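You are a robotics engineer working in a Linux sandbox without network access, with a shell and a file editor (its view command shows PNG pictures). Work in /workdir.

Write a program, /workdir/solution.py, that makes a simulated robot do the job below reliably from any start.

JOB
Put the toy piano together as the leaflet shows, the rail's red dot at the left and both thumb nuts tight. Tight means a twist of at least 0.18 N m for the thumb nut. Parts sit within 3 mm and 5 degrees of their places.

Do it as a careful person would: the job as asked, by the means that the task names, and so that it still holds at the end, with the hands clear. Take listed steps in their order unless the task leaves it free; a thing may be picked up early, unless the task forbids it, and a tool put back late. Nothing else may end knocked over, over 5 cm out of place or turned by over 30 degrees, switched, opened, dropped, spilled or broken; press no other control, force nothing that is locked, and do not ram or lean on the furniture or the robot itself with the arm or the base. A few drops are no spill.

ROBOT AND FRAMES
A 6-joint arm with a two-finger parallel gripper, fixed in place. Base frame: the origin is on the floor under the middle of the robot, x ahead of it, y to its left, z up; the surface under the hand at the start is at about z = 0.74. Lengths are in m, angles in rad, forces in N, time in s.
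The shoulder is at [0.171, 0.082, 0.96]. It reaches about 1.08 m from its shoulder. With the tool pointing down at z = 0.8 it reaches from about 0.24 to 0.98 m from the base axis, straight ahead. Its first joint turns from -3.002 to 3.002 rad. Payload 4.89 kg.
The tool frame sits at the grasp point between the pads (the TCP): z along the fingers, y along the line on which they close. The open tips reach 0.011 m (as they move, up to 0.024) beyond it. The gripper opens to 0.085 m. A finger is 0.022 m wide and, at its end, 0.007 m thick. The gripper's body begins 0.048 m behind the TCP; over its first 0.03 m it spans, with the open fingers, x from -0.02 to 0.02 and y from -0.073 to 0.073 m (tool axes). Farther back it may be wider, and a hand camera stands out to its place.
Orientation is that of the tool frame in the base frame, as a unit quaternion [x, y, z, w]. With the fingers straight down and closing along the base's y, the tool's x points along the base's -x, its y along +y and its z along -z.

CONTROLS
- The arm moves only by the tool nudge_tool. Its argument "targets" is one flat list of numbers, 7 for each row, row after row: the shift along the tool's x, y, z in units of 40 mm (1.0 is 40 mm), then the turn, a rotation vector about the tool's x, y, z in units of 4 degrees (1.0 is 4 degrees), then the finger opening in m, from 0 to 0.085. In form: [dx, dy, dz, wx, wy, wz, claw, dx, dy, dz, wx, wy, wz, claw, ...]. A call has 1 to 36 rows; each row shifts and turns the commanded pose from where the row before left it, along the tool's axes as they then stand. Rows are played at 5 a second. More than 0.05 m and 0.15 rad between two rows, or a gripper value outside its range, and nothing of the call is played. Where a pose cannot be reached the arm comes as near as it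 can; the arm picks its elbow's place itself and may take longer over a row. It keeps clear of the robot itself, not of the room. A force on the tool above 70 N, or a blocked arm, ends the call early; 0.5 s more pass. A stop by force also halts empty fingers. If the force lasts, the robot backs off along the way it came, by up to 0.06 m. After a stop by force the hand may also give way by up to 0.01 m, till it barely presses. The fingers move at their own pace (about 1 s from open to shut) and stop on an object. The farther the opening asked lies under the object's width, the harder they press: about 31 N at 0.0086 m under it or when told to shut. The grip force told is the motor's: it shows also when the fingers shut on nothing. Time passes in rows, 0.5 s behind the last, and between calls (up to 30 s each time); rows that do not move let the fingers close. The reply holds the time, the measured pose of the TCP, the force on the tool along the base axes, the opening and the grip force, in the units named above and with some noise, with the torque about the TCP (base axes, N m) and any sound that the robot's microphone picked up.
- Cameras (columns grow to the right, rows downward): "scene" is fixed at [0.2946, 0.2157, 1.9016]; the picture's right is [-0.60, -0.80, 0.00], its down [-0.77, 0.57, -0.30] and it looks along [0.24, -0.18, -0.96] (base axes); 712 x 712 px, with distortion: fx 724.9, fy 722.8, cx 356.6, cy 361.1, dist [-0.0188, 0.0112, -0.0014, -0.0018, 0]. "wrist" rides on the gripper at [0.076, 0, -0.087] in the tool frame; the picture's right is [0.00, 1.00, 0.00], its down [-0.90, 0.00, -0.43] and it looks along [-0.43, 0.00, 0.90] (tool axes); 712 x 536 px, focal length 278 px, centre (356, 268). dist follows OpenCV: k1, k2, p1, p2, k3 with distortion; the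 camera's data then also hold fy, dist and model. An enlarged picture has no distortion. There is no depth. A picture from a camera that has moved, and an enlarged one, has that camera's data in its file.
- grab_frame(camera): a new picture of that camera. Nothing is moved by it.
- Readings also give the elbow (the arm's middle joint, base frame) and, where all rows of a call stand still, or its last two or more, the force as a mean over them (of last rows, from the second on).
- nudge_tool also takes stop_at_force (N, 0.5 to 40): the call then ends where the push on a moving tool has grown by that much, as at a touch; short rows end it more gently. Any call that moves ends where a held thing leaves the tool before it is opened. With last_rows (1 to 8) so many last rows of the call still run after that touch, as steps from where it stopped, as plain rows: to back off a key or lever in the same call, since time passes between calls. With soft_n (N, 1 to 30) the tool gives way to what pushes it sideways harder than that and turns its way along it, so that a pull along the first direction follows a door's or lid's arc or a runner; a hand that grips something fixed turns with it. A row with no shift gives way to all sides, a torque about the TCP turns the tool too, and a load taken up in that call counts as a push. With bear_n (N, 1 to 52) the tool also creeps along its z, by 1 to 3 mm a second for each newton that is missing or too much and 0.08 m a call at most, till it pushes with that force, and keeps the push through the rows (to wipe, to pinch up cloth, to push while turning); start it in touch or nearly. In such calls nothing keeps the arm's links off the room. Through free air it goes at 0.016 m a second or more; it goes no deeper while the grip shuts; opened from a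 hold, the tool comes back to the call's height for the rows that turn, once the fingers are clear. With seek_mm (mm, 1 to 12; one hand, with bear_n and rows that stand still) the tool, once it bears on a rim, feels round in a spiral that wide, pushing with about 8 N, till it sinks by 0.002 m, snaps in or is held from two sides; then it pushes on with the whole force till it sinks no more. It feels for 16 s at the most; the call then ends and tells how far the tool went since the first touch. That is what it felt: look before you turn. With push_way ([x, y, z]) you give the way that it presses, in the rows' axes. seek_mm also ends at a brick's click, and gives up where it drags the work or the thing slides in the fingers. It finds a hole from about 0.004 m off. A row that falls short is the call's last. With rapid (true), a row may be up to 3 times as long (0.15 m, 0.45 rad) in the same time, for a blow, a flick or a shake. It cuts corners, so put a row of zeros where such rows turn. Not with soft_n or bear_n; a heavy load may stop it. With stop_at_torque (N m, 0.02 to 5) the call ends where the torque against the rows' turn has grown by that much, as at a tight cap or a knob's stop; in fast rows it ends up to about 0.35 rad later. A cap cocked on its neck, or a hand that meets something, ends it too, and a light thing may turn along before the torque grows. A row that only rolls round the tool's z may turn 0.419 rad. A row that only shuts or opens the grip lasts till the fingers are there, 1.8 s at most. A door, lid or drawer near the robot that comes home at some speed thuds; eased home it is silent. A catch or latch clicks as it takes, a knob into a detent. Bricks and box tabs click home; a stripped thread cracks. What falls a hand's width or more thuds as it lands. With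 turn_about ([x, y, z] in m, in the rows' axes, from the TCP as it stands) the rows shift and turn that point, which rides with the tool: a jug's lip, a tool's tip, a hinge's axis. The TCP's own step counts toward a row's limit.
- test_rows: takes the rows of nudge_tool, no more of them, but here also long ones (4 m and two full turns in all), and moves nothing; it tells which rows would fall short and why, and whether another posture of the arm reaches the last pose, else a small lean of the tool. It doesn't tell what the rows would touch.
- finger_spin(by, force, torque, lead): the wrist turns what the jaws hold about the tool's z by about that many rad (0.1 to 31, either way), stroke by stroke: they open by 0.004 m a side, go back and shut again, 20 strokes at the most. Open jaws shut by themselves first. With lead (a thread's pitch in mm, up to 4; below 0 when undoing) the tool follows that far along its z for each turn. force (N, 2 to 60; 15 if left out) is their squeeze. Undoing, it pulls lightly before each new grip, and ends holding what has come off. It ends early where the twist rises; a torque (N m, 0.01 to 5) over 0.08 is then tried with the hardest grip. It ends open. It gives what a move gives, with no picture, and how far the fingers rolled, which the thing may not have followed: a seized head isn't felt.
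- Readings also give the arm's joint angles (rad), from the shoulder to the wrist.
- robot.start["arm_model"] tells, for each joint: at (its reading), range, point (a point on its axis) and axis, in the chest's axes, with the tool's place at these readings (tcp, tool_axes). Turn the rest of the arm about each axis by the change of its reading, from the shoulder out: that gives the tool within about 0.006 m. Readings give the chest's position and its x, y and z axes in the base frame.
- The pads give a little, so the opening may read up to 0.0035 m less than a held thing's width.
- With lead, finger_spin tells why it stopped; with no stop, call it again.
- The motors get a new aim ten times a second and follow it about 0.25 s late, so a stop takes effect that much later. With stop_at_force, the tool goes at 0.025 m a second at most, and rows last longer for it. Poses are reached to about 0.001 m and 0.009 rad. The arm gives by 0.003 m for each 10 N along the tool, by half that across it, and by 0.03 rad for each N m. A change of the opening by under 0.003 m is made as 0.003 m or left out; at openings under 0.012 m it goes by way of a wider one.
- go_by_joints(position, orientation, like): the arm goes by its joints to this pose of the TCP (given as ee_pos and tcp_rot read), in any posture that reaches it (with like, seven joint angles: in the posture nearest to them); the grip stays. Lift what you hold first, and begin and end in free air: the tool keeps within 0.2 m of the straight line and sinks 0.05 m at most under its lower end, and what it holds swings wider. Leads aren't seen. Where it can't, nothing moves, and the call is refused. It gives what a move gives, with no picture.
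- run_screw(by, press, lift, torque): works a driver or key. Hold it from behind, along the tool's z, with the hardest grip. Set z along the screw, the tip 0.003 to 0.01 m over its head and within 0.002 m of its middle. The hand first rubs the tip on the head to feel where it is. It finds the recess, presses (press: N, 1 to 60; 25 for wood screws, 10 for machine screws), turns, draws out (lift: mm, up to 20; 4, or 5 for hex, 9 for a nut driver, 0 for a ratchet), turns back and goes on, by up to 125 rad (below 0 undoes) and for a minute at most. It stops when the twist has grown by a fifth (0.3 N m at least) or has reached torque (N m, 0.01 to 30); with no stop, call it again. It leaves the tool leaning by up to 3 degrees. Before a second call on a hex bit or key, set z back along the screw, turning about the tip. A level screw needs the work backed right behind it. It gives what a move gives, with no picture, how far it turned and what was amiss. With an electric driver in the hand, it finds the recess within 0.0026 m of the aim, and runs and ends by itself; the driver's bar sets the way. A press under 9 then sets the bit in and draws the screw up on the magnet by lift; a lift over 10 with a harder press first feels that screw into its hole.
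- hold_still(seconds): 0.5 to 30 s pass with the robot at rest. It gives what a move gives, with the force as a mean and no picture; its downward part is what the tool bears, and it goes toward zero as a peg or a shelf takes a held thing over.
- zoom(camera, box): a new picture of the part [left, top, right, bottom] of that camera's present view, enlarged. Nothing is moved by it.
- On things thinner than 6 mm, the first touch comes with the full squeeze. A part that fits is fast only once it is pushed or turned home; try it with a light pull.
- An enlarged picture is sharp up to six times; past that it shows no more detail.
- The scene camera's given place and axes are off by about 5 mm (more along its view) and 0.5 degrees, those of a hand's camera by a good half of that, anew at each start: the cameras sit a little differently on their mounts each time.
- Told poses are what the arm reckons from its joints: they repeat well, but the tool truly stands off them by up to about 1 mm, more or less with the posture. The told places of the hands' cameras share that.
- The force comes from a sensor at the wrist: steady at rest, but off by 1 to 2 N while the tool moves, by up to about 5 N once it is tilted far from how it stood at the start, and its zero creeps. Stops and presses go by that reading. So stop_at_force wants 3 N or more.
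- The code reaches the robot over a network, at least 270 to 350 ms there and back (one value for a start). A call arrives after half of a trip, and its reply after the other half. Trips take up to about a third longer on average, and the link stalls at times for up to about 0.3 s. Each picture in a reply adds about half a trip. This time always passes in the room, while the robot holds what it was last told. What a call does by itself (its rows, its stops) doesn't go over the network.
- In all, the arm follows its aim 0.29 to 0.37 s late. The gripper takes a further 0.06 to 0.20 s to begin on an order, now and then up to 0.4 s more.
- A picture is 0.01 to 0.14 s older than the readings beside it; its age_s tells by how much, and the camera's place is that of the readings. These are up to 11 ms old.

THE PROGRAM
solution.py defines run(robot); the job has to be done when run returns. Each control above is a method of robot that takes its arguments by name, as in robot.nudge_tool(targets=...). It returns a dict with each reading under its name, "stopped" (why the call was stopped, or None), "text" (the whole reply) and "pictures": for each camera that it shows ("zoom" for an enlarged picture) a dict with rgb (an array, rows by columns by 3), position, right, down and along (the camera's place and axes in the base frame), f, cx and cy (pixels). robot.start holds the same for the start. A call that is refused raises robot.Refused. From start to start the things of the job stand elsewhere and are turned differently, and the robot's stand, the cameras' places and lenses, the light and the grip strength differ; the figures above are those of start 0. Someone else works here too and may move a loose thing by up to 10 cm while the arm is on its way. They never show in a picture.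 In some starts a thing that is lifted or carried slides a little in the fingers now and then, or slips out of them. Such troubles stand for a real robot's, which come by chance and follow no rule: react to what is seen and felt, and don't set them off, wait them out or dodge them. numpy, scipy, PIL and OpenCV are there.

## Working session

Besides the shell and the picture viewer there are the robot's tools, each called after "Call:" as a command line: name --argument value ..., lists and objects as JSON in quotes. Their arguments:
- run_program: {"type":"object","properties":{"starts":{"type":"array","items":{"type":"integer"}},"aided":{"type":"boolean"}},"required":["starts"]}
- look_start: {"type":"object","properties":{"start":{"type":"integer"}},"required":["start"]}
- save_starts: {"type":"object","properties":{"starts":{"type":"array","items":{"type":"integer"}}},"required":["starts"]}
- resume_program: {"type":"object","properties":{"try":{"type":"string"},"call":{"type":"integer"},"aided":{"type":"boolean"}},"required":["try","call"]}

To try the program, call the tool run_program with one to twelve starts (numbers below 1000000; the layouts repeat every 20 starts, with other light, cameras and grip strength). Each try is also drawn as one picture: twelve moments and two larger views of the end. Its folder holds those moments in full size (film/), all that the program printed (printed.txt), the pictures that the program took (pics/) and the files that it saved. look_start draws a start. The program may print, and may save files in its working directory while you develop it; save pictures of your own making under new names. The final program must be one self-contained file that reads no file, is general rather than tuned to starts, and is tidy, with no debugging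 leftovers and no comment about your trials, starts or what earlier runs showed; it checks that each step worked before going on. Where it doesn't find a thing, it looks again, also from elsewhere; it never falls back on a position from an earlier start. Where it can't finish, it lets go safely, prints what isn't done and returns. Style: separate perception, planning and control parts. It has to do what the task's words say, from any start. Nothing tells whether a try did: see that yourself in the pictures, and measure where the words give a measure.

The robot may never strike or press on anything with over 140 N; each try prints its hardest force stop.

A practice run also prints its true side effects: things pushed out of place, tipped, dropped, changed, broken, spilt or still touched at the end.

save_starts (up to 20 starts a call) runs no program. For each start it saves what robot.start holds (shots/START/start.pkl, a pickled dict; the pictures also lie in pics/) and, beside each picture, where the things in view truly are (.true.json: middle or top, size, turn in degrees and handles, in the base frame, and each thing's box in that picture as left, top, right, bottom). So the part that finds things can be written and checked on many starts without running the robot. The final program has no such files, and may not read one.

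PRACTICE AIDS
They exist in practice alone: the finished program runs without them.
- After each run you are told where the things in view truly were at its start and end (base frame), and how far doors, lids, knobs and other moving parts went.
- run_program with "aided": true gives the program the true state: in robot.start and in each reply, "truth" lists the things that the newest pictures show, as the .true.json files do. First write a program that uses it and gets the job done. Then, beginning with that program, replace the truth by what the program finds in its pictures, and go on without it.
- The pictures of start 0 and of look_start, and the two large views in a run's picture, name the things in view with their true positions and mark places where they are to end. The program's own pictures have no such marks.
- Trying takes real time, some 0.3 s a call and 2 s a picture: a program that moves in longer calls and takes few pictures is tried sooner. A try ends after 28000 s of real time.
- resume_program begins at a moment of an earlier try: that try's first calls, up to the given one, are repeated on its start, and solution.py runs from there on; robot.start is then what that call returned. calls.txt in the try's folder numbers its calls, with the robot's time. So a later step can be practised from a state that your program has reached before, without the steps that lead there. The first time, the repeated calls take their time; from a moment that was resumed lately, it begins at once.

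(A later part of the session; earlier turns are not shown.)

```bash
cd /workdir/dev; wc -l src/*.py *.py; cat build.sh; cat src/a_geometry.py src/b_models.py
```

```text
   171 src/a_geometry.py
   168 src/b_models.py
   227 src/c1_fitting.py
   297 src/c2_finding.py
   182 src/d1_routes.py
   282 src/d2_grips.py
   136 src/e_control.py
   404 src/f_job.py
    31 ba.py
    46 basic.py
    90 calib.py
    29 collect.py
    58 devtools.py
    50 lib.py
    18 mont.py
    20 pics.py
    12 summ.py
    21 x1.py
    31 x2.py
    35 x3.py
     9 x4.py
    23 x5.py
  2340 total
#!/bin/bash
# build.sh [extra files...] : concatenates sources into solution.py
cd /workdir/dev
cat src/[a-f]*.py "$@" > ../solution.py
python3 -c "import ast;ast.parse(open('/workdir/solution.py').read())"
import copy
import functools
import itertools
import operator
import time

import cv2
import numpy as np
from scipy.spatial import ConvexHull
from scipy.spatial.transform import Rotation

# =============================================================================
# Geometry. Lengths are in mm, angles in degrees, poses are 4 x 4 matrices.
# =============================================================================

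X, Y, Z = np.eye(3)


def pose(position=(0, 0, 0), axes=None):
    matrix = np.eye(4)
    matrix[:3, 3] = position
    if axes is not None:
        matrix[:3, :3] = axes
    return matrix


def shift(x=0.0, y=0.0, z=0.0):
    return pose((x, y, z))


def turn(axis, degrees):
    return pose(axes=Rotation.from_rotvec(np.radians(degrees) * np.asarray(axis, float)).as_matrix())


def inverse(matrix):
    return pose(-matrix[:3, :3].T @ matrix[:3, 3], matrix[:3, :3].T)


def carry(matrix, points):
    return np.asarray(points, float) @ matrix[:3, :3].T + matrix[:3, 3]


def step(vector):
    """The pose for a shift (first three numbers) and a rotation vector (last three)."""
    return pose(vector[:3], Rotation.from_rotvec(np.radians(vector[3:])).as_matrix())


def difference(start, end):
    """The step that leads from one pose to another, in the axes of the first."""
    relative = inverse(start) @ end
    return np.r_[relative[:3, 3], np.degrees(Rotation.from_matrix(relative[:3, :3]).as_rotvec())]


def nearest_rotation(matrix):
    left, _, right = np.linalg.svd(matrix)
    return left @ right


def unit(vector):
    return vector / np.linalg.norm(vector, axis=-1, keepdims=True)


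def heading(vector):
    return np.degrees(np.arctan2(vector[1], vector[0]))


def wrapped(degrees):
    return (degrees + 180) % 360 - 180


def first(items):
    return next(filter(None, items), None)


def box(xs, ys, zs):
    return np.array(list(itertools.product(xs, ys, zs)), float)


def prism(outline, ends, axis):
    """Corners of a flat outline drawn out along one axis (0, 1 or 2)."""
    return np.array([np.insert(np.array(point, float), axis, end) for end in ends for point in outline])


def ring(x, y, radius, sides=16):
    angles = 2 * np.pi * (np.arange(sides) + 0.5) / sides
    return np.c_[x + radius * np.cos(angles), y + radius * np.sin(angles)]


class Solid:
    """The convex hull of some corners."""

    def __init__(self, corners):
        hull = ConvexHull(corners)
        self.corners, planes = hull.points[hull.vertices], hull.equations
        self.planes = planes[np.unique(planes.round(4) + 0.0, axis=0, return_index=True)[1]]

    def distance(self, points):
        """Negative inside; outside, at most the true distance."""
        return (points @ self.planes[:, :3].T + self.planes[:, 3]).max(axis=-1)

    def edges(self):
        """Two corner numbers and two face normals for each edge."""
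        on_face = np.abs(self.corners @ self.planes[:, :3].T + self.planes[:, 3]) < 1e-4
        for a, b in itertools.combinations(range(len(self.planes)), 2):
            shared = np.flatnonzero(on_face[:, a] & on_face[:, b])
            if len(shared) == 2:
                yield shared[0], shared[1], self.planes[a, :3], self.planes[b, :3]

    def hides(self, eye, points, margin):
        """Whether the sight lines from the eye to the points pass through the solid, grown by margin."""
        at_eye = self.planes[:, :3] @ eye + self.planes[:, 3] - margin
        slope = (points - eye) @ self.planes[:, :3].T
        slope[np.abs(slope) < 1e-9] = 1e-9
        crossing = -at_eye / slope
        enters = np.where(slope < 0, crossing, 0).max(axis=1)
        leaves = np.where(slope > 0, crossing, 1).min(axis=1)
        return np.maximum(enters, 0) < np.minimum(leaves, 1)


class Shape:
    """Convex solids with points along their visible edges and along outlines drawn on their faces.

    Spots tell one side from another: a point that is poor in blue, a bluer one near it, and their face's normal.
    """

    def __init__(self, solids, marks=(), spots=(), spacing=2.5):
        self.spots = np.array(spots, float).reshape(-1, 3, 3)
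        self.solids = [Solid(corners) for corners in solids]
        self.corners = np.vstack([solid.corners for solid in self.solids])
        self.low, self.high = self.corners.min(axis=0), self.corners.max(axis=0)
        self.middle = (self.low + self.high) / 2
        self.radius = np.linalg.norm(self.high - self.low) / 2
        lines = [(solid.corners[i], solid.corners[j], one, other)
                 for solid in self.solids for i, j, one, other in solid.edges()]
        for outline, normal in marks:
            lines += [(a, b, normal, normal) for a, b in zip(outline, np.roll(outline, 1, axis=0))]
        rows = []
        for a, b, one, other in lines:
            count = max(1, round(np.linalg.norm(b - a) / spacing))
            rows += [(a + (b - a) * (k + 0.5) / count, unit(b - a), one, other) for k in range(count)]
        points, along, one, other = np.array(rows).transpose(1, 0, 2)
        free = np.ones(len(points), bool)
        for face, neighbour in ((one, other), (other, one)):
            inward = np.cross(face, along)
            inward *= -np.sign((inward * neighbour).sum(axis=1, keepdims=True).round(6))
            free &= self.distance(points + 0.1 * face + 0.2 * inward) > 0
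        self.points, self.along, self.normals = points, along, np.stack([one, other], 1)
        self.keep(free)

    def joined(self, other, place):
        """This shape with another one fixed to it at a place."""
        whole, axes = copy.copy(self), place[:3, :3]
        whole.solids = self.solids + [Solid(carry(place, solid.corners)) for solid in other.solids]
        whole.points = np.vstack([self.points, carry(place, other.points)])
        whole.along = np.vstack([self.along, other.along @ axes.T])
        whole.normals = np.vstack([self.normals, other.normals @ axes.T])
        return whole

    def keep(self, chosen):
        self.points, self.along, self.normals = self.points[chosen], self.along[chosen], self.normals[chosen]

    def distance(self, points):
        return np.min([solid.distance(points) for solid in self.solids], axis=0)

    def hides(self, eye, points, margin):
        hidden = np.zeros(len(points), bool)
        sight = unit(points - eye)
        near = np.linalg.norm(np.cross(sight, self.middle - eye), axis=1) < self.radius + abs(margin)
        if near.any():
            hidden[near] = np.any([solid.hides(eye, points[near], margin) for solid in self.solids], axis=0)
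        return hidden


# =============================================================================
# Models of the kit and of the hand.
# Kit axes: x to the player's right, y away from the player, z up.
# =============================================================================

KEY_PITCH = 23.5
PIN_ROW = 13.0        # y of the pins under the keys' tails, and of the studs
FELT_TOP = 16.0
CHEEK_TOP = 34.0
RAIL_TOP = 47.8
STUD_X = 107.0
STUD_TOP = 60.0
LID_TOP = 128.0
SLOT_Y = 73.8
MAT_THICKNESS = 9.0
TABLE_HEIGHT = 740.0


def hole(x, y, radius, z, normal):
    return prism(ring(x, y, radius), [z], 2), normal


def white_key(left_notch, right_notch):
    """The origin is the lower end of the hole through the tail."""
    height, half, tail, front, back = 16.8, 11.25, 5.65, -108.2, 12.15
    if left_notch or right_notch:
        solids = [box((-half, half), (front, -65.05), (0, height)),
                  box((-tail if left_notch else -half, tail if right_notch else half), (-65.05, back), (0, height))]
    else:
        solids = [box((-half, half), (front, back), (0, height))]
    holes = [(0, height, Z), (0, 0, -Z), (-89, 0, -Z)]
    return Shape(solids, [hole(0, y, 2.25, z, normal) for y, z, normal in holes],
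                 [((0, y, z), (0, y - 7, z), normal) for y, z, normal in holes])


def sharp_key():
    sides = (-5.4, 5.4)
    raised = prism([(-63.4, 0), (-15, 0), (-15, 27.8), (-61.4, 27.8), (-63.4, 24.2)], sides, 0)
    return Shape([raised, box(sides, (-15, 11.9), (0, 16.8))],
                 [hole(0, 0, 2.5, 16.8, Z), hole(0, 0, 2.5, 0, -Z), hole(0, -51, 2.5, 0, -Z)], spacing=1.8)


def key_rail():
    holes = [hole(x, 0, 3.6, z, normal) for x in (-STUD_X, STUD_X) for z, normal in ((13.8, Z), (0, -Z))]
    dots = [hole((k - 3.5) * KEY_PITCH, 0, 9.2, 13.8, Z) for k in range(8)]
    warm_end = [((-k * KEY_PITCH + 6.5, 0, 13.8), (k * KEY_PITCH + 6.5, 0, 13.8), Z) for k in (1.5, 2.5, 3.5)]
    return Shape([box((-118.9, 118.9), (-12.9, 12.9), (0, 13.8))], holes + dots, warm_end)


def thumb_nut():
    """A twelve-sided knob, its flats square to x and y, on a round boss."""
    return Shape([prism(ring(0, 0, 13.05, 12), (4.5, 15.8), 2), prism(ring(0, 0, 8, 16), (0, 4.5), 2)],
                 [hole(0, 0, 3.25, 15.8, Z), hole(0, 0, 3.25, 0, -Z)], spacing=1.6)


def music_rest():
    half = [(55, 0), (55, 62.2), (40, 71.2), (15, 76.1)]
    sheet = prism([(-48, 18), (48, 18), (48, 60), (-48, 60)], [-3], 1)
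    red_notes = [((x, -3, 23.3), (x / 2, -3, 22), -Y) for x in (-36.3, 35.7)]
    return Shape([prism(half + [(-x, z) for x, z in half], (-3, 3), 1)], [(sheet, -Y)], red_notes)


def piano_case():
    inner, outer, cheek = 95.5, 118.5, 33.7
    solids = [box((-inner, inner), (26.4, 52.5), (0, cheek)),
              box((-inner, inner), (-104, -96.8), (0, 20.8)),
              box((-inner, inner), (-96.8, 26.4), (0, FELT_TOP)),
              box((-outer, outer), (52.5, 100.9), (0, 122.7)),
              box((-122.5, 122.5), (48.2, 103.4), (122.7, 127.5))]
    for side in (-1, 1):
        wall = [(3.3, 127.5), (10.3, 127.5), (10.3, 140.1), (5.2, 140.1), (3.3, 137.2)]
        solids += [box((side * inner, side * outer), (-104, 52.5), (0, cheek)),
                   prism([(SLOT_Y + side * y, z) for y, z in wall], (-61.2, 61.2), 0),
                   box((side * 55.8, side * 61.2), (SLOT_Y - 3.3, SLOT_Y + 3.3), (127.5, 137.2)),
                   prism(ring(side * STUD_X, PIN_ROW, 3, 12), (cheek, STUD_TOP), 2)]
    shape = Shape(solids, spacing=3.0)
    shape.keep(shape.points[:, 2] > 3)
    return shape


def case_pins():
    """The rows of pins, as obstacles."""
    rows = [box((-84.3, 84.3), (y - 2, y + 2), (FELT_TOP, top)) for y, top in ((PIN_ROW, 32.3), (-76, 28.2))]
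    return Shape(rows + [box((-72.5, 49), (-40, -36), (FELT_TOP, 32.3))])


SHAPES = {
    "right-notched key": white_key(False, True),
    "twin-notched key": white_key(True, True),
    "left-notched key": white_key(True, False),
    "plain key": white_key(False, False),
    "sharp key": sharp_key(),
    "rail": key_rail(),
    "thumb nut": thumb_nut(),
    "music rest": music_rest(),
    "stand": Shape([box((-61.3, 61.3), (-10.3, 10.3), (0, 11.5))]),
    "mat": Shape([box((-460, 460), (-120, 120), (-MAT_THICKNESS, 0))], spacing=8.0),
    "table": Shape([box((-900, 900), (-700, 700), (-60, -MAT_THICKNESS))], spacing=200.0),
    "leaflet": Shape([prism([(0, -9), (190, 280), (300, -9)], (-80, 620), 0)], spacing=30.0),
    "case": piano_case(),
    "pins": case_pins(),
}

FULL_OPENING = 85.0
CAMERA_MOUNT = shift(76.4, 0, -86.9) @ turn(Y, -25.537) @ turn(Z, 90)
CAMERA_FOCAL, CAMERA_CENTRE = 278.0, np.array([356.0, 268.0])


def tip_reach(opening):
    """How far the fingertips stand beyond the TCP."""
    return np.sqrt(57.2 ** 2 - (opening / 2 - 5.7) ** 2) - 33.2


@functools.lru_cache(maxsize=None)
def hand_shape(opening, with_camera):
    """Fingers, links, palm and camera in the tool's axes, for an opening in whole mm."""
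    tip, face = tip_reach(opening), opening / 2
    pivot = np.array([face + 7.8, tip - 44])
    knuckle = np.array([np.interp(opening, (0, 22, 60, 85), values)
                        for values in ((54.5, 58.2, 61.5, 60.6), (-63, -68.6, -79, -87.1))])

    def link(start, end, radius, half_width):
        return prism(np.vstack([ring(*start, radius, 8), ring(*end, radius, 8)]), (-half_width, half_width), 0)

    finger = [box((-11, 11), (face, face + 7), (tip - 38, tip)),
              prism([(face + 7, tip - 6.5), (face + 10, tip - 6.5), (face + 13.5, tip - 11), (face + 13.5, tip - 44),
                     (face + 7, tip - 44)], (-8, 8), 0),
              link(pivot, pivot + (16.8, -6.3), 7.8, 13.5),
              link(pivot + (16.8, -6.3), knuckle, 7.8, 13.5),
              link(pivot, (13.5, -77.2), 6.8, 19.5),
              link(knuckle, (31, -84), 9, 7)]
    palm = [(7, 15, -47.5), (19.5, 21, -55.5), (19.5, 42, -80), (19.5, 38, -100)]
    body = [np.vstack([box((-x, x), (-y, y), [z]) for x, y, z in palm]),
            prism(ring(0, 0, 40, 12), (-100, -290), 2),
            box((-55, -30), (-22, 22), (-122, -80))]
    camera = [prism([(88, -80), (97, -106), (73, -117), (63, -91)], (-14, 14), 1),
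              prism([(70, -100), (75, -113), (37, -129), (37, -113)], (-8, 8), 1)]
    return Shape(finger + [corners * (1, -1, 1) for corners in finger] + body + camera * with_camera, spacing=4.0)


class Body:
    """A shape at a pose in the robot's base frame."""

    def __init__(self, kind, where, shape=None):
        self.kind, self.pose = kind, where
        self.shape = shape or SHAPES[kind]
        self.worth = 0.0

    @property
    def middle(self):
        return carry(self.pose, self.shape.middle)

    @property
    def corners(self):
        return carry(self.pose, self.shape.corners)

    def distance(self, points):
        return self.shape.distance(carry(inverse(self.pose), points))

    def hides(self, eye, points, margin):
        back = inverse(self.pose)
        return self.shape.hides(carry(back, eye), carry(back, points), margin)


def hand_at(tool, opening, with_camera=True):
    return Body("hand", tool, hand_shape(round(opening), with_camera))
```

```bash
cd /workdir/dev; cat src/c1_fitting.py
```

```text
# =============================================================================
# Perception: fitting the models' edges to pictures from the hand's camera.
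# =============================================================================

class Lens:
    """How the true camera stands off the told one."""

    def __init__(self):
        self.offset = np.eye(4)


class View:
    """One picture, with the camera's pose and the hand that took it."""

    def __init__(self, picture, opening, lens):
        self.rgb, self.lens = picture["rgb"], lens
        axes = nearest_rotation(np.c_[picture["right"], picture["down"], picture["along"]])
        self.told = pose(1000 * np.array(picture["position"]), axes)
        self.focal, self.centre = picture["f"], np.array([picture["cx"], picture["cy"]]) - 0.5
        self.tool = self.told @ inverse(CAMERA_MOUNT)
        self.hand = hand_at(self.tool, opening, with_camera=False)

    @property
    def pose(self):
        return self.told @ self.lens.offset

    @property
    def eye(self):
        return self.pose[:3, 3]

    def project(self, points):
        local = carry(inverse(self.pose), points)
        return local[..., :2] / np.maximum(local[..., 2:], 1) * self.focal + self.centre

    def pixel_size(self, point):
        return max(10, (point - self.eye) @ self.pose[:3, 2]) / self.focal

    def shows(self, points, obstacles=()):
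        """Whether the points lie inside the picture and behind neither the hand nor an obstacle."""
        pixels = self.project(points)
        shown = ((pixels > 3) & (pixels < np.array(self.rgb.shape[1::-1]) - 4)).all(axis=-1)
        for body, margin in [(self.hand, 0.4)] + [(body, 0.3) for body in obstacles]:
            if shown.any():
                shown[shown] = ~body.hides(self.eye, points[shown], margin)
        return shown

    def colours(self, points, blur=0.6):
        """RGB at a 2-d array of points, smoothed over blur pixels."""
        pixels = np.clip(self.project(points), 0, np.array(self.rgb.shape[1::-1]) - 1).astype(np.float32)
        margin = int(3 * blur) + 2
        low = np.maximum(pixels.min(axis=(0, 1)).astype(int) - margin, 0)
        high = pixels.max(axis=(0, 1)).astype(int) + margin
        patch = cv2.GaussianBlur(self.rgb[low[1]:high[1], low[0]:high[0]].astype(np.float32), (0, 0), blur)
        return cv2.remap(patch, pixels - low.astype(np.float32), None, cv2.INTER_LINEAR)


class Trace:
    """How sharply a picture changes across each visible edge point of a body, within reach on either side."""

    STEPS = 16

    def __init__(self, body, view, others, reach):
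        shape, axes = body.shape, body.pose[:3, :3]
        points, along = carry(body.pose, shape.points), shape.along @ axes.T
        normals, sight = shape.normals @ axes.T, unit(points - view.eye)
        across = np.cross(sight, along)
        facing, crease = np.einsum("nij,nj->ni", normals, -sight), (normals[:, 0] * normals[:, 1]).sum(axis=1)
        blunt = (crease > 0.8) & (crease < 0.999) & (facing.min(axis=1) > 0)
        seen = (facing.max(axis=1) > 0.15) & ~blunt & (np.linalg.norm(across, axis=1) > 0.2)
        if seen.any():
            seen[seen] = view.shows(points[seen], others)
        if seen.any():
            seen[seen] = ~body.hides(view.eye, points[seen] + 0.2 * normals[seen].sum(axis=1), 0.05)
        self.view, self.seen = view, seen
        self.points, self.across = points[seen], unit(across[seen])
        self.pixel = view.pixel_size(np.mean(self.points, axis=0) if seen.any() else body.middle)
        self.stride = max(reach / self.STEPS, self.pixel / 2)
        self.offsets = self.stride * np.arange(-self.STEPS, self.STEPS + 1)
        self.strength, self.weights = np.zeros((seen.sum(), len(self.offsets))), np.ones(seen.sum())
        if seen.any():
            self.measure(along[seen])
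            self.weigh()

    def weigh(self):
        """Points on edges that run in a rare direction count for more."""
        flat = unit(self.across @ self.view.pose[:3, :2])
        samples = unit(ring(0, 0, 1, 36)[:18])
        likeness = (flat @ samples.T) ** 16
        crowd = (likeness @ likeness.sum(axis=0)) / likeness.sum(axis=1)
        self.weights = 1 / (crowd + 8)
        self.weights /= self.weights.mean()

    def measure(self, along):
        width = max(self.stride, self.pixel)
        half = round(width / self.stride)
        offsets = self.stride * np.arange(-self.STEPS - 4 * half, self.STEPS + 4 * half + 1)
        line = self.points[:, None] + offsets[:, None] * self.across[:, None]
        lines = np.vstack([line + k * max(0.6, width) * along[:, None] for k in (-1, 0, 1)])
        colours = self.view.colours(lines, 0.6 * width / self.pixel).reshape(3, *line.shape).mean(axis=0)
        change = np.linalg.norm(colours[:, 2 * half:] - colours[:, :-2 * half], axis=2)
        beside = np.minimum(change[:, 6 * half:], change[:, :-6 * half])
        ridge = np.maximum(0, change[:, 3 * half:-3 * half] - beside)
        contrast = ridge / (colours[:, 4 * half:-4 * half].mean(axis=2) + 60)
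        tallest = cv2.dilate(contrast, np.ones((1, 6 * half + 1)))
        self.strength = (contrast / (tallest + 1e-6)) ** 2 * tallest / (tallest + 0.06)

    def leverage(self, frame):
        """How far each point moves across its edge for a step, in the frame's axes."""
        arms = np.radians(np.cross(self.points - frame[:3, 3], self.across))
        return np.hstack([self.across @ frame[:3, :3], arms @ frame[:3, :3]])

    def at(self, moves):
        """The strength that each point (last axis) meets when it is moved."""
        column = np.rint(moves / self.stride).astype(int) + self.STEPS
        inside = (column >= 0) & (column <= 2 * self.STEPS)
        return self.strength[np.arange(len(self.points)), np.clip(column, 0, 2 * self.STEPS)] * inside * self.weights

    def pull(self, moves, width):
        """Where the edges within about width (in strides) draw the moved points, and how firmly."""
        weights = self.strength * np.exp(-0.5 * ((self.offsets - moves[:, None]) / (width * self.stride)) ** 2)
        total = weights.sum(axis=1)
        firmness = self.weights * weights.max(axis=1, initial=0) ** 2 / (2 * self.stride + 0.3) ** 2
        return weights @ self.offsets / (total + 1e-9), firmness


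def best_step(traces, levers, spread, reach):
    """The step that lays the most points on edges, by a random search that closes in."""
    random = np.random.default_rng(0)
    count = max(1, sum(len(lever) for lever in levers))
    information = sum(lever.T @ lever for lever in levers) / count / (reach / 2.5) ** 2 + np.diag(spread ** -2.0)
    mean, covariance = np.zeros(len(spread)), np.linalg.inv(information)
    for size in (1500, 500, 300, 200):
        steps = np.vstack([mean, random.multivariate_normal(mean, covariance, size)])
        score = sum(trace.at(steps @ lever.T).sum(axis=1) for trace, lever in zip(traces, levers)) / count
        best = steps[np.argsort(0.004 * ((steps / spread) ** 2).sum(axis=1) - score)[:12]]
        mean, covariance = best[0], 0.6 * np.cov(best.T) + 0.1 * covariance
    return mean


def settled_step(traces, levers, spread, start, wanted):
    """The least-squares step near start; what the pictures leave open stays near the step wanted."""
    for width in (3, 2.5, 2, 2, 1.5, 1.5, 1.5):
        matrix, vector = np.diag(spread ** -2.0), wanted / spread ** 2
        for trace, lever in zip(traces, levers):
            goal, firmness = trace.pull(lever @ start, width)
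            matrix, vector = matrix + lever.T * firmness @ lever, vector + lever.T * firmness @ goal
        start = np.linalg.solve(matrix, vector)
    return start


def fit(body, views, others, spread, reach, frame=None):
    """The body, moved to where its edges lie in the views.

    spread is how far it may be off along and about the axes of frame; reach is how far to look for edges.
    """
    frame = pose(body.middle) if frame is None else frame
    spread, moved, searching = np.array(spread, float), np.eye(4), True
    while True:
        guess = Body(body.kind, frame @ moved @ inverse(frame) @ body.pose, body.shape)
        traces = [Trace(guess, view, others, reach) for view in views]
        levers = [trace.leverage(frame @ moved) for trace in traces]
        start = best_step(traces, levers, spread, reach) if searching else np.zeros(6)
        moved = moved @ step(settled_step(traces, levers, spread, start, difference(moved, np.eye(4))))
        if not searching and reach < max(2.0, 8 * min(trace.pixel for trace in traces)):
            return Body(body.kind, frame @ moved @ inverse(frame) @ body.pose, body.shape)
        reach, searching = reach / 2.5, reach > 12 and searching


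def support(body, views, others):
    """The mean edge strength along the body's visible edges, and the share of its edge points that were seen."""
    traces = [Trace(body, view, others, 3.0) for view in views]
    middle = Trace.STEPS
    strengths = np.concatenate([trace.weights * trace.strength[:, middle - 1:middle + 2].max(axis=1) for trace in traces])
    return strengths.sum() / (len(strengths) + 5), np.any([trace.seen for trace in traces], axis=0).mean()


def spots_agree(body, views, others):
    """From -1 to 1: how well the body's visible spots show in the views."""
    votes = []
    for view, (poor, rich, normal) in itertools.product(views, body.shape.spots):
        points = carry(body.pose, [poor, rich])
        if body.pose[:3, :3] @ normal @ unit(view.eye - points[0]) > 0.25 and view.shows(points, others).all():
            blue = view.colours(points[None], max(0.4, 0.6 / view.pixel_size(points[0])))[0, :, 2]
            votes.append(np.clip(6 * (blue[1] - blue[0]) / (blue[1] + 20) - 1, -1, 1))
    return np.mean(votes) if votes else 0.0


def merit(body, views, others):
    """How well the views bear out that the body lies just there: about 0.7 if so, under 0.4 if not."""
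    strength, share = support(body, views, others)
    return strength * min(1, share / 0.15) + 0.08 * spots_agree(body, views, others)


def search(body, views, others, spread, frame, tries=10):
    """The best of several fits from scattered guesses. The nearer of two like fits wins."""
    random, spread = np.random.default_rng(0), np.array(spread, float)

    def attempt(start, scale, reach):
        guess = Body(body.kind, frame @ step(start) @ inverse(frame) @ body.pose, body.shape)
        found = fit(guess, views, others, scale * spread, reach, frame @ step(start))
        moved = difference(frame, found.pose @ inverse(body.pose) @ frame)
        found.worth = merit(found, views, others)
        return found.worth - 0.006 * ((moved / spread) ** 2).sum() - 0.03 * (scale > 0.2), moved, found

    score = operator.itemgetter(0)
    best = max([attempt(np.zeros(6), 0.2, 3)]
               + [attempt(k / tries * spread * random.normal(size=6), 1, 8) for k in range(tries)], key=score)
    best = max([best] + [attempt(best[1] + 0.3 * spread * random.normal(size=6), 0.5, 5) for _ in range(tries // 2)],
               key=score)
    return best[2]


def calibrate(case, views, others, lens):
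    """Fits the case's pose and the lens together, from views with the camera turned different ways."""
    case = fit(case, views, others, (12, 12, 6, 0.1, 0.1, 4), 30)
    spread = np.array([10, 10, 10, 0.05, 0.05, 3, 4, 4, 6, 0.6, 0.6, 0.6])
    for reach in (24, 18, 14, 10, 7, 5, 3, 3):
        frame = pose(case.middle)
        traces = [Trace(case, view, others, reach) for view in views]
        levers = [np.hstack([trace.leverage(frame), -trace.leverage(trace.view.pose)]) for trace in traces]
        upright = np.r_[0, 0, 0, np.degrees(np.cross(case.pose[:3, 2], Z))]
        change = settled_step(traces, levers, spread, np.zeros(12), np.r_[upright, difference(lens.offset, np.eye(4))])
        case = Body("case", frame @ step(change[:6]) @ inverse(frame) @ case.pose)
        lens.offset = lens.offset @ step(change[6:])
    return case
```

```bash
cd /workdir/dev; cat src/c2_finding.py
```

```text
# =============================================================================
# Perception: finding the case, the mat and the loose parts.
# =============================================================================

class Chart:
    """A level grid of cells in some frame, on which pictures are laid as if seen from straight above."""

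    def __init__(self, frame, xs, ys, cell):
        self.frame, self.cell = frame, cell
        x, y = np.meshgrid(np.arange(*xs, cell), np.arange(*ys, cell))
        self.grid = np.dstack([x, y, np.zeros_like(x)]).astype(float)
        self.points = carry(frame, self.grid)

    def paint(self, views, height, obstacles=()):
        """The colours at that height over the grid, mostly from the steepest views, and where they are known."""
        points = self.points + np.multiply.outer(height, Z)
        sparse = points[::3, ::3]
        total, weights = np.zeros(points.shape), np.zeros(points.shape[:2])
        for view in views:
            shown = view.shows(sparse.reshape(-1, 3), obstacles).reshape(sparse.shape[:2])
            steep = unit(view.eye - sparse)[..., 2].clip(0) ** 10
            weight = cv2.resize(cv2.erode(steep * shown, np.ones((3, 3))), weights.shape[::-1])
            blur = max(0.5, 0.5 * self.cell / view.pixel_size(sparse[shown].mean(axis=0))) if shown.any() else 1
            total += weight[..., None] * view.colours(points, blur)
            weights += weight
        return (total / (weights[..., None] + 1e-12)).astype(np.float32), weights > 1e-5

    def bars(self, feature, known, length, width, count):
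        """The count best places for a bar in which feature stands out on all sides: (contrast, pose)."""
        size = int(np.hypot(*feature.shape))
        long, wide, rim = (2 * round(mm / self.cell / 2) + 1 for mm in (length - 4, width - 3, 3))
        along, aside = (round((mm / 2 + 5) / self.cell) for mm in (length, width))
        filled = np.where(known, feature, np.median(feature[known])).astype(np.float32)
        best, headings = np.zeros(feature.shape, np.float32), np.zeros(feature.shape)
        for angle in np.arange(0, 180, np.clip(450 / length, 2, 6) if length > width else 45):
            matrix = cv2.getRotationMatrix2D((feature.shape[1] / 2, feature.shape[0] / 2), angle, 1)
            matrix[:, 2] += (size - feature.shape[1]) / 2, (size - feature.shape[0]) / 2
            turned = cv2.warpAffine(filled, matrix, (size, size), borderMode=cv2.BORDER_REPLICATE)
            flank, end = cv2.blur(turned, (long, rim)), cv2.blur(turned, (rim, wide))
            around = np.array([np.roll(flank, aside, 0), np.roll(flank, -aside, 0),
                               np.roll(end, along, 1), np.roll(end, -along, 1)])
            contrast = cv2.blur(turned, (long, wide)) - (around.max(axis=0) + around.mean(axis=0)) / 2
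            contrast = cv2.warpAffine(contrast, matrix, feature.shape[::-1], flags=cv2.WARP_INVERSE_MAP) * known
            headings[contrast > best] = angle
            best = np.maximum(best, contrast)
        found = []
        while len(found) < count and best.max() > 0:
            cell = np.unravel_index(best.argmax(), best.shape)
            place = pose(self.grid[cell]) @ turn(Z, headings[cell])
            found.append((best[cell], self.frame @ place))
            best[(np.abs(carry(inverse(place), self.grid))[..., :2] < (0.7 * length, width / 2 + 8)).all(axis=2)] = 0
        return found


def tones(colours):
    """The logarithms of red, green and blue."""
    return np.moveaxis(np.log(colours + 12), -1, 0)


def find_case(views):
    """The case, found by its green bed between red walls, or None."""
    chart = Chart(shift(z=TABLE_HEIGHT + MAT_THICKNESS), (-200, 1100), (-1000, 900), 3.0)
    colours, known = chart.paint(views, 25)
    red, green, blue = tones(colours)
    bed = np.clip(green - red, -0.6, 0.4)
    guesses = [Body("case", place @ turn(Z, angle) @ shift(y=35))
               for _, place in chart.bars(bed, known, 191, 123, 2) for angle in (0, 180)]
    fitted = [fit(guess, views, (), (12, 12, 3, 0.05, 0.05, 4), 24) for guess in guesses]
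    best = max(fitted, key=lambda case: merit(case, views, ()), default=None)
    return best if best and merit(best, views, ()) > 0.5 else None


def find_mat(views, case):
    """The grey-green mat that the case stands on."""
    chart = Chart(case.pose, (-640, 640), (-320, 280), 4.0)
    colours, known = chart.paint(views, 0, [case])
    red, green, blue = tones(colours)
    coolness = np.where(known, np.clip((green + blue) / 2 - red, -0.3, 0), -0.3 * ~stands_over(case, chart.points))
    size = (SHAPES["mat"].high - SHAPES["mat"].low)[:2] / chart.cell
    middle = chart.points.reshape(-1, 3)[cv2.blur(coolness, tuple(size.astype(int))).argmax()]
    return fit(Body("mat", pose(middle, case.pose[:3, :3])), views, [case], (10, 10, 0.3, 0.02, 0.02, 2), 24)


SURE, LIKELY = 0.7, 0.5
WHITE_KEYS = ("right-notched key", "twin-notched key", "left-notched key", "plain key")
KEY_LIES = [turn(Z, 90) @ turn(Y, roll) for roll in (0, 90, -90)]


class Family:
    """Parts that look alike from afar.

    How many there are, the worth that leaves no doubt, the bars that they show as, and the ways they can lie.
    """

    def __init__(self, kinds, count, sure, bars, lies):
        self.kinds, self.count, self.sure, self.bars, self.lies = kinds, count, sure, bars, lies


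def mottle(red, green, blue):
    return np.minimum(1, 3 * sum(np.hypot(*np.gradient(hue)) for hue in (red - blue, green - blue, red - green)))


def darkness(red, green, blue):
    return np.clip(np.median(green) - green, 0, 1.2)


def warmth(red, green, blue):
    return np.clip(red - green, -0.05, 0.08) + np.clip(red - blue, -0.1, 0.3) / 3


FAMILIES = [
    Family(("rail",), 1, 0.75, [(12, 240, 27, mottle), (12, 238, 24, lambda red, green, blue: red + blue)],
           [shift(x=x) @ turn(X, roll) for x in range(-36, 37, 12) for roll in (0, 90)]),
    Family(WHITE_KEYS, 8, 0.8, [(16, 120, 19, lambda red, green, blue: blue)], KEY_LIES),
    Family(("sharp key",), 5, 0.65, [(14, 75, 13, darkness), (12, 76, 21, darkness), (6, 72, 28, darkness)], KEY_LIES),
    Family(("thumb nut",), 2, 0.7, [(12, 23, 23, lambda red, green, blue: red - 2 * blue)],
           [np.eye(4), turn(Z, 15), turn(X, 180)] + [turn(Z, way) @ turn(X, tilt) for tilt in (30, 60, 90) for way in range(0, 180, 30)]),
    Family(("music rest",), 1, 0.65, [(12, 122, 21, warmth), (40, 118, 36, warmth), (73, 90, 6, lambda red, green, blue: red),
                                (4, 110, 72, lambda red, green, blue: red)], [np.eye(4), turn(X, 90)]),
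]


def family_of(kind):
    return next(family for family in FAMILIES if kind in family.kinds)


def laid_down(body, mat):
    """The body, raised or lowered and tilted till it rests on the mat, on the table or across the mat's edge."""
    poses = [pose(body.middle) @ step((0, 0, 0, *tilt, 0)) @ pose(-body.middle) @ body.pose
             for angle in np.arange(-12, 12.1, 1.5) for tilt in angle * long_axis(body)[[1, 0]][None] * (1, -1)]
    lifts = []
    for where in poses:
        points = carry(inverse(mat.pose) @ where, body.shape.points)
        over = ((points > mat.shape.low) & (points < mat.shape.high))[:, :2].all(axis=1)
        lifts.append((np.where(over, 0, -MAT_THICKNESS) - points[:, 2]).max())
    best = np.argmin(lifts)
    return Body(body.kind, shift(z=lifts[best]) @ poses[best], body.shape)


def long_axis(body):
    """The level direction in which the body is longest."""
    return np.r_[np.linalg.svd((body.corners - body.middle)[:, :2])[2][0], 0]


def lying_frame(body):
    """Level axes at the body's middle, x along its length."""
    return pose(body.middle) @ turn(Z, heading(long_axis(body)))


def best_views(point, views, others, count):
    """The views that show the point largest."""
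    shown = [view for view in views if view.shows(point[None], others)[0]]
    return sorted(shown, key=lambda view: view.pixel_size(point) / unit(view.eye - point)[2] ** 1.5)[:count]


def with_stand(body):
    """The stand that an upright music rest is in, as a list."""
    upright = body.kind == "music rest" and body.pose[2, 2] > 0.9
    return [Body("stand", body.pose)] if upright else []


def variants(body):
    """Every part of the body's family, each way round, that would fill the same box."""
    flips = [np.eye(4), turn(X, 180), turn(Y, 180), turn(Z, 180)]
    centred = body.pose @ pose(body.shape.middle)
    return [Body(kind, centred @ flip @ pose(-SHAPES[kind].middle))
            for kind in family_of(body.kind).kinds for flip in flips]


def agree(one, other, tolerance):
    """Whether two bodies are the same part in the same pose, within tolerance in mm and degrees."""
    return one.kind == other.kind and np.abs(difference(one.pose, other.pose)).max() < tolerance


class Witness:
    """Tells from some views which loose part lies at a place and how, among other things on or beside the mat."""

    def __init__(self, views, others, mat):
        self.views, self.others, self.mat = views, others, mat

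    def worth(self, body):
        """The merit, less where the part lies oddly or sinks into something, or isn't as dark as a sharp key is."""
        depth = -clearance(body, [self.mat, Body("table", self.mat.pose), *self.others], 0)
        value = merit(body, self.views, self.others + with_stand(body)) + 0.04 * (body.pose[2, 2] > 0.9)
        if body.kind == "sharp key":
            inside = carry(body.pose, [[(0, y, 9) for y in range(-55, 10, 5)]])
            shades = [np.median(view.colours(inside)[..., 1]) / np.percentile(view.rgb[..., 1], 75) for view in self.views]
            value -= 0.6 * max(0, min(shades) - 0.2)
        return value - 0.06 * np.clip(depth - 2, 0, 5)

    def best_guess(self, guesses, spread, reach, belief=None):
        """The guess that is borne out best once it is fitted. In doubt, one that agrees with the belief wins."""
        def fitted(guess, scale):
            body = fit(guess, self.views, self.others + with_stand(guess), scale * np.array(spread), scale * reach,
                       lying_frame(guess))
            body.worth = self.worth(body)
            return body

        def score(body):
            return body.worth + 0.04 * (belief is not None and agree(body, belief, 25))

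        def best_variant(body):
            return max([body] + [fitted(rival, 0.6) for rival in variants(body) if body.worth > 0.38], key=score)

        best = best_variant(max((fitted(guess, 1) for guess in guesses), key=score))
        if len(self.views) > 1 and 0.38 < best.worth < family_of(best.kind).sure:
            leaning = self.freely_fitted(best)
            if leaning.worth > max(0.62, best.worth + 0.06):
                return best_variant(leaning)
        return best

    def freely_fitted(self, body):
        """The part, fitted with leave to lean any way."""
        frame = lying_frame(body)
        corners = carry(inverse(frame), body.corners)
        arms = [np.linalg.norm(np.cross(corners, axis), axis=1).max() for axis in (X, Y, Z)]
        found = search(body, self.views, self.others, np.r_[3, 3, 3, np.degrees(5 / np.array(arms))], frame, 14)
        found.worth = self.worth(found)
        return found

    def identify(self, family, place):
        """What lies at a bar's place, and how."""
        guesses = [laid_down(Body(kind, place @ turn(Z, angle) @ lie @ pose(-SHAPES[kind].middle)), self.mat)
                   for kind, lie, angle in itertools.product(family.kinds, family.lies, (0, 180))]
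        return self.best_guess(guesses, (5, 4, 0.7, 1.5, 1, 4), 10)

    def recheck(self, body):
        """The part as these views show it, or None if it isn't there."""
        found = self.best_guess(variants(body), (2, 2, 0.3, 0.5, 0.2, 2), 7, body)
        return found if found.worth > LIKELY else None


def doubtful(body):
    """Whether a loose part calls for a closer look."""
    return body.worth < family_of(body.kind).sure or body.pose[2, 2] < 0.97


def find_at_seat(seat, views, others):
    """The part on its pins or, failing that, anyhow near its seat; None if it isn't seen."""
    frame = pose(seat.middle)
    found = search(seat, views, others, (0.5, 0.5, 4, 3, 1.5, 8 if seat.kind == "thumb nut" else 0.4), frame)
    if found.worth < LIKELY:
        found = search(Body(seat.kind, raised(seat.pose, 10)), views, others, (4, 4, 7, 6, 10, 4), frame, 30)
    return found if found.worth > 0.45 else None


def find_in_hand(held, view, others, pads):
    """The held part as the view shows it. If it isn't plainly where it was gripped, it may have slid down or turned."""
    found = search(held, [view], others, (1.5, 0.4, 1, 1, 2, 0.7), pads, 6)
    if found.worth < 0.55 or np.abs(difference(pads, found.pose @ inverse(held.pose) @ pads)).max() > 1.8:
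        for slide in (0, 4, 8, 12, 16):
            lower = Body(held.kind, raised(held.pose, -slide))
            rival = search(lower, [view], others, (2, 0.4, 2, 1.2, 6, 1), pads, 8)
            found = rival if rival.worth > found.worth + 0.015 else found
    return found


def is_home(body, seat):
    return (np.linalg.norm(body.middle - seat.middle) < 2.6
            and np.abs(difference(seat.pose, body.pose)[3:5]).max() < 4)


def find_parts(family, count, chart, views, mat, others, believed=()):
    """Up to count parts of a family within the chart, apart from the other things, the surest first."""
    bars = []
    for height, length, width, feature in family.bars:
        colours, known = chart.paint(views, height, [body for body in others if body.kind == "case"])
        for body in others:
            near = np.linalg.norm(chart.points - body.middle, axis=2) < body.shape.radius + 80
            known[near] &= ~stands_over(body, chart.points[near])
        if known.any():
            bars += enumerate(chart.bars(feature(*tones(colours)), known, length, width, count + 7))
    found = list(believed)
    for _, (_, place) in sorted(bars, key=operator.itemgetter(0)):
        sure = [body for body in found if body.worth > SURE]
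        near = best_views(place[:3, 3] + 10 * Z, views, others, 3)
        if near and len(sure) < count and not any(stands_over(body, place[:3, 3]) for body in sure):
            found.append(Witness(near, others + sure, mat).identify(family, place))
    kept = []
    for body in sorted(found, key=operator.attrgetter("worth"), reverse=True):
        if body.worth > LIKELY and not any(overlap(body, other) for other in others + kept):
            kept.append(body)
    return kept[:count]


def stands_over(body, points):
    """Whether the points lie within the body's box, as seen from above."""
    local = carry(inverse(body.pose), points * (1, 1, 0) + body.middle * Z)
    return ((local > body.shape.low - 1) & (local < body.shape.high + 1)).all(axis=-1)


def overlap(one, other):
    """Whether two bodies can't both be there."""
    cores = carry(one.pose, [solid.corners.mean(axis=0) for solid in one.shape.solids])
    return other.distance(cores).min() < -1 or clearance(one, [other], 1) < -3
```

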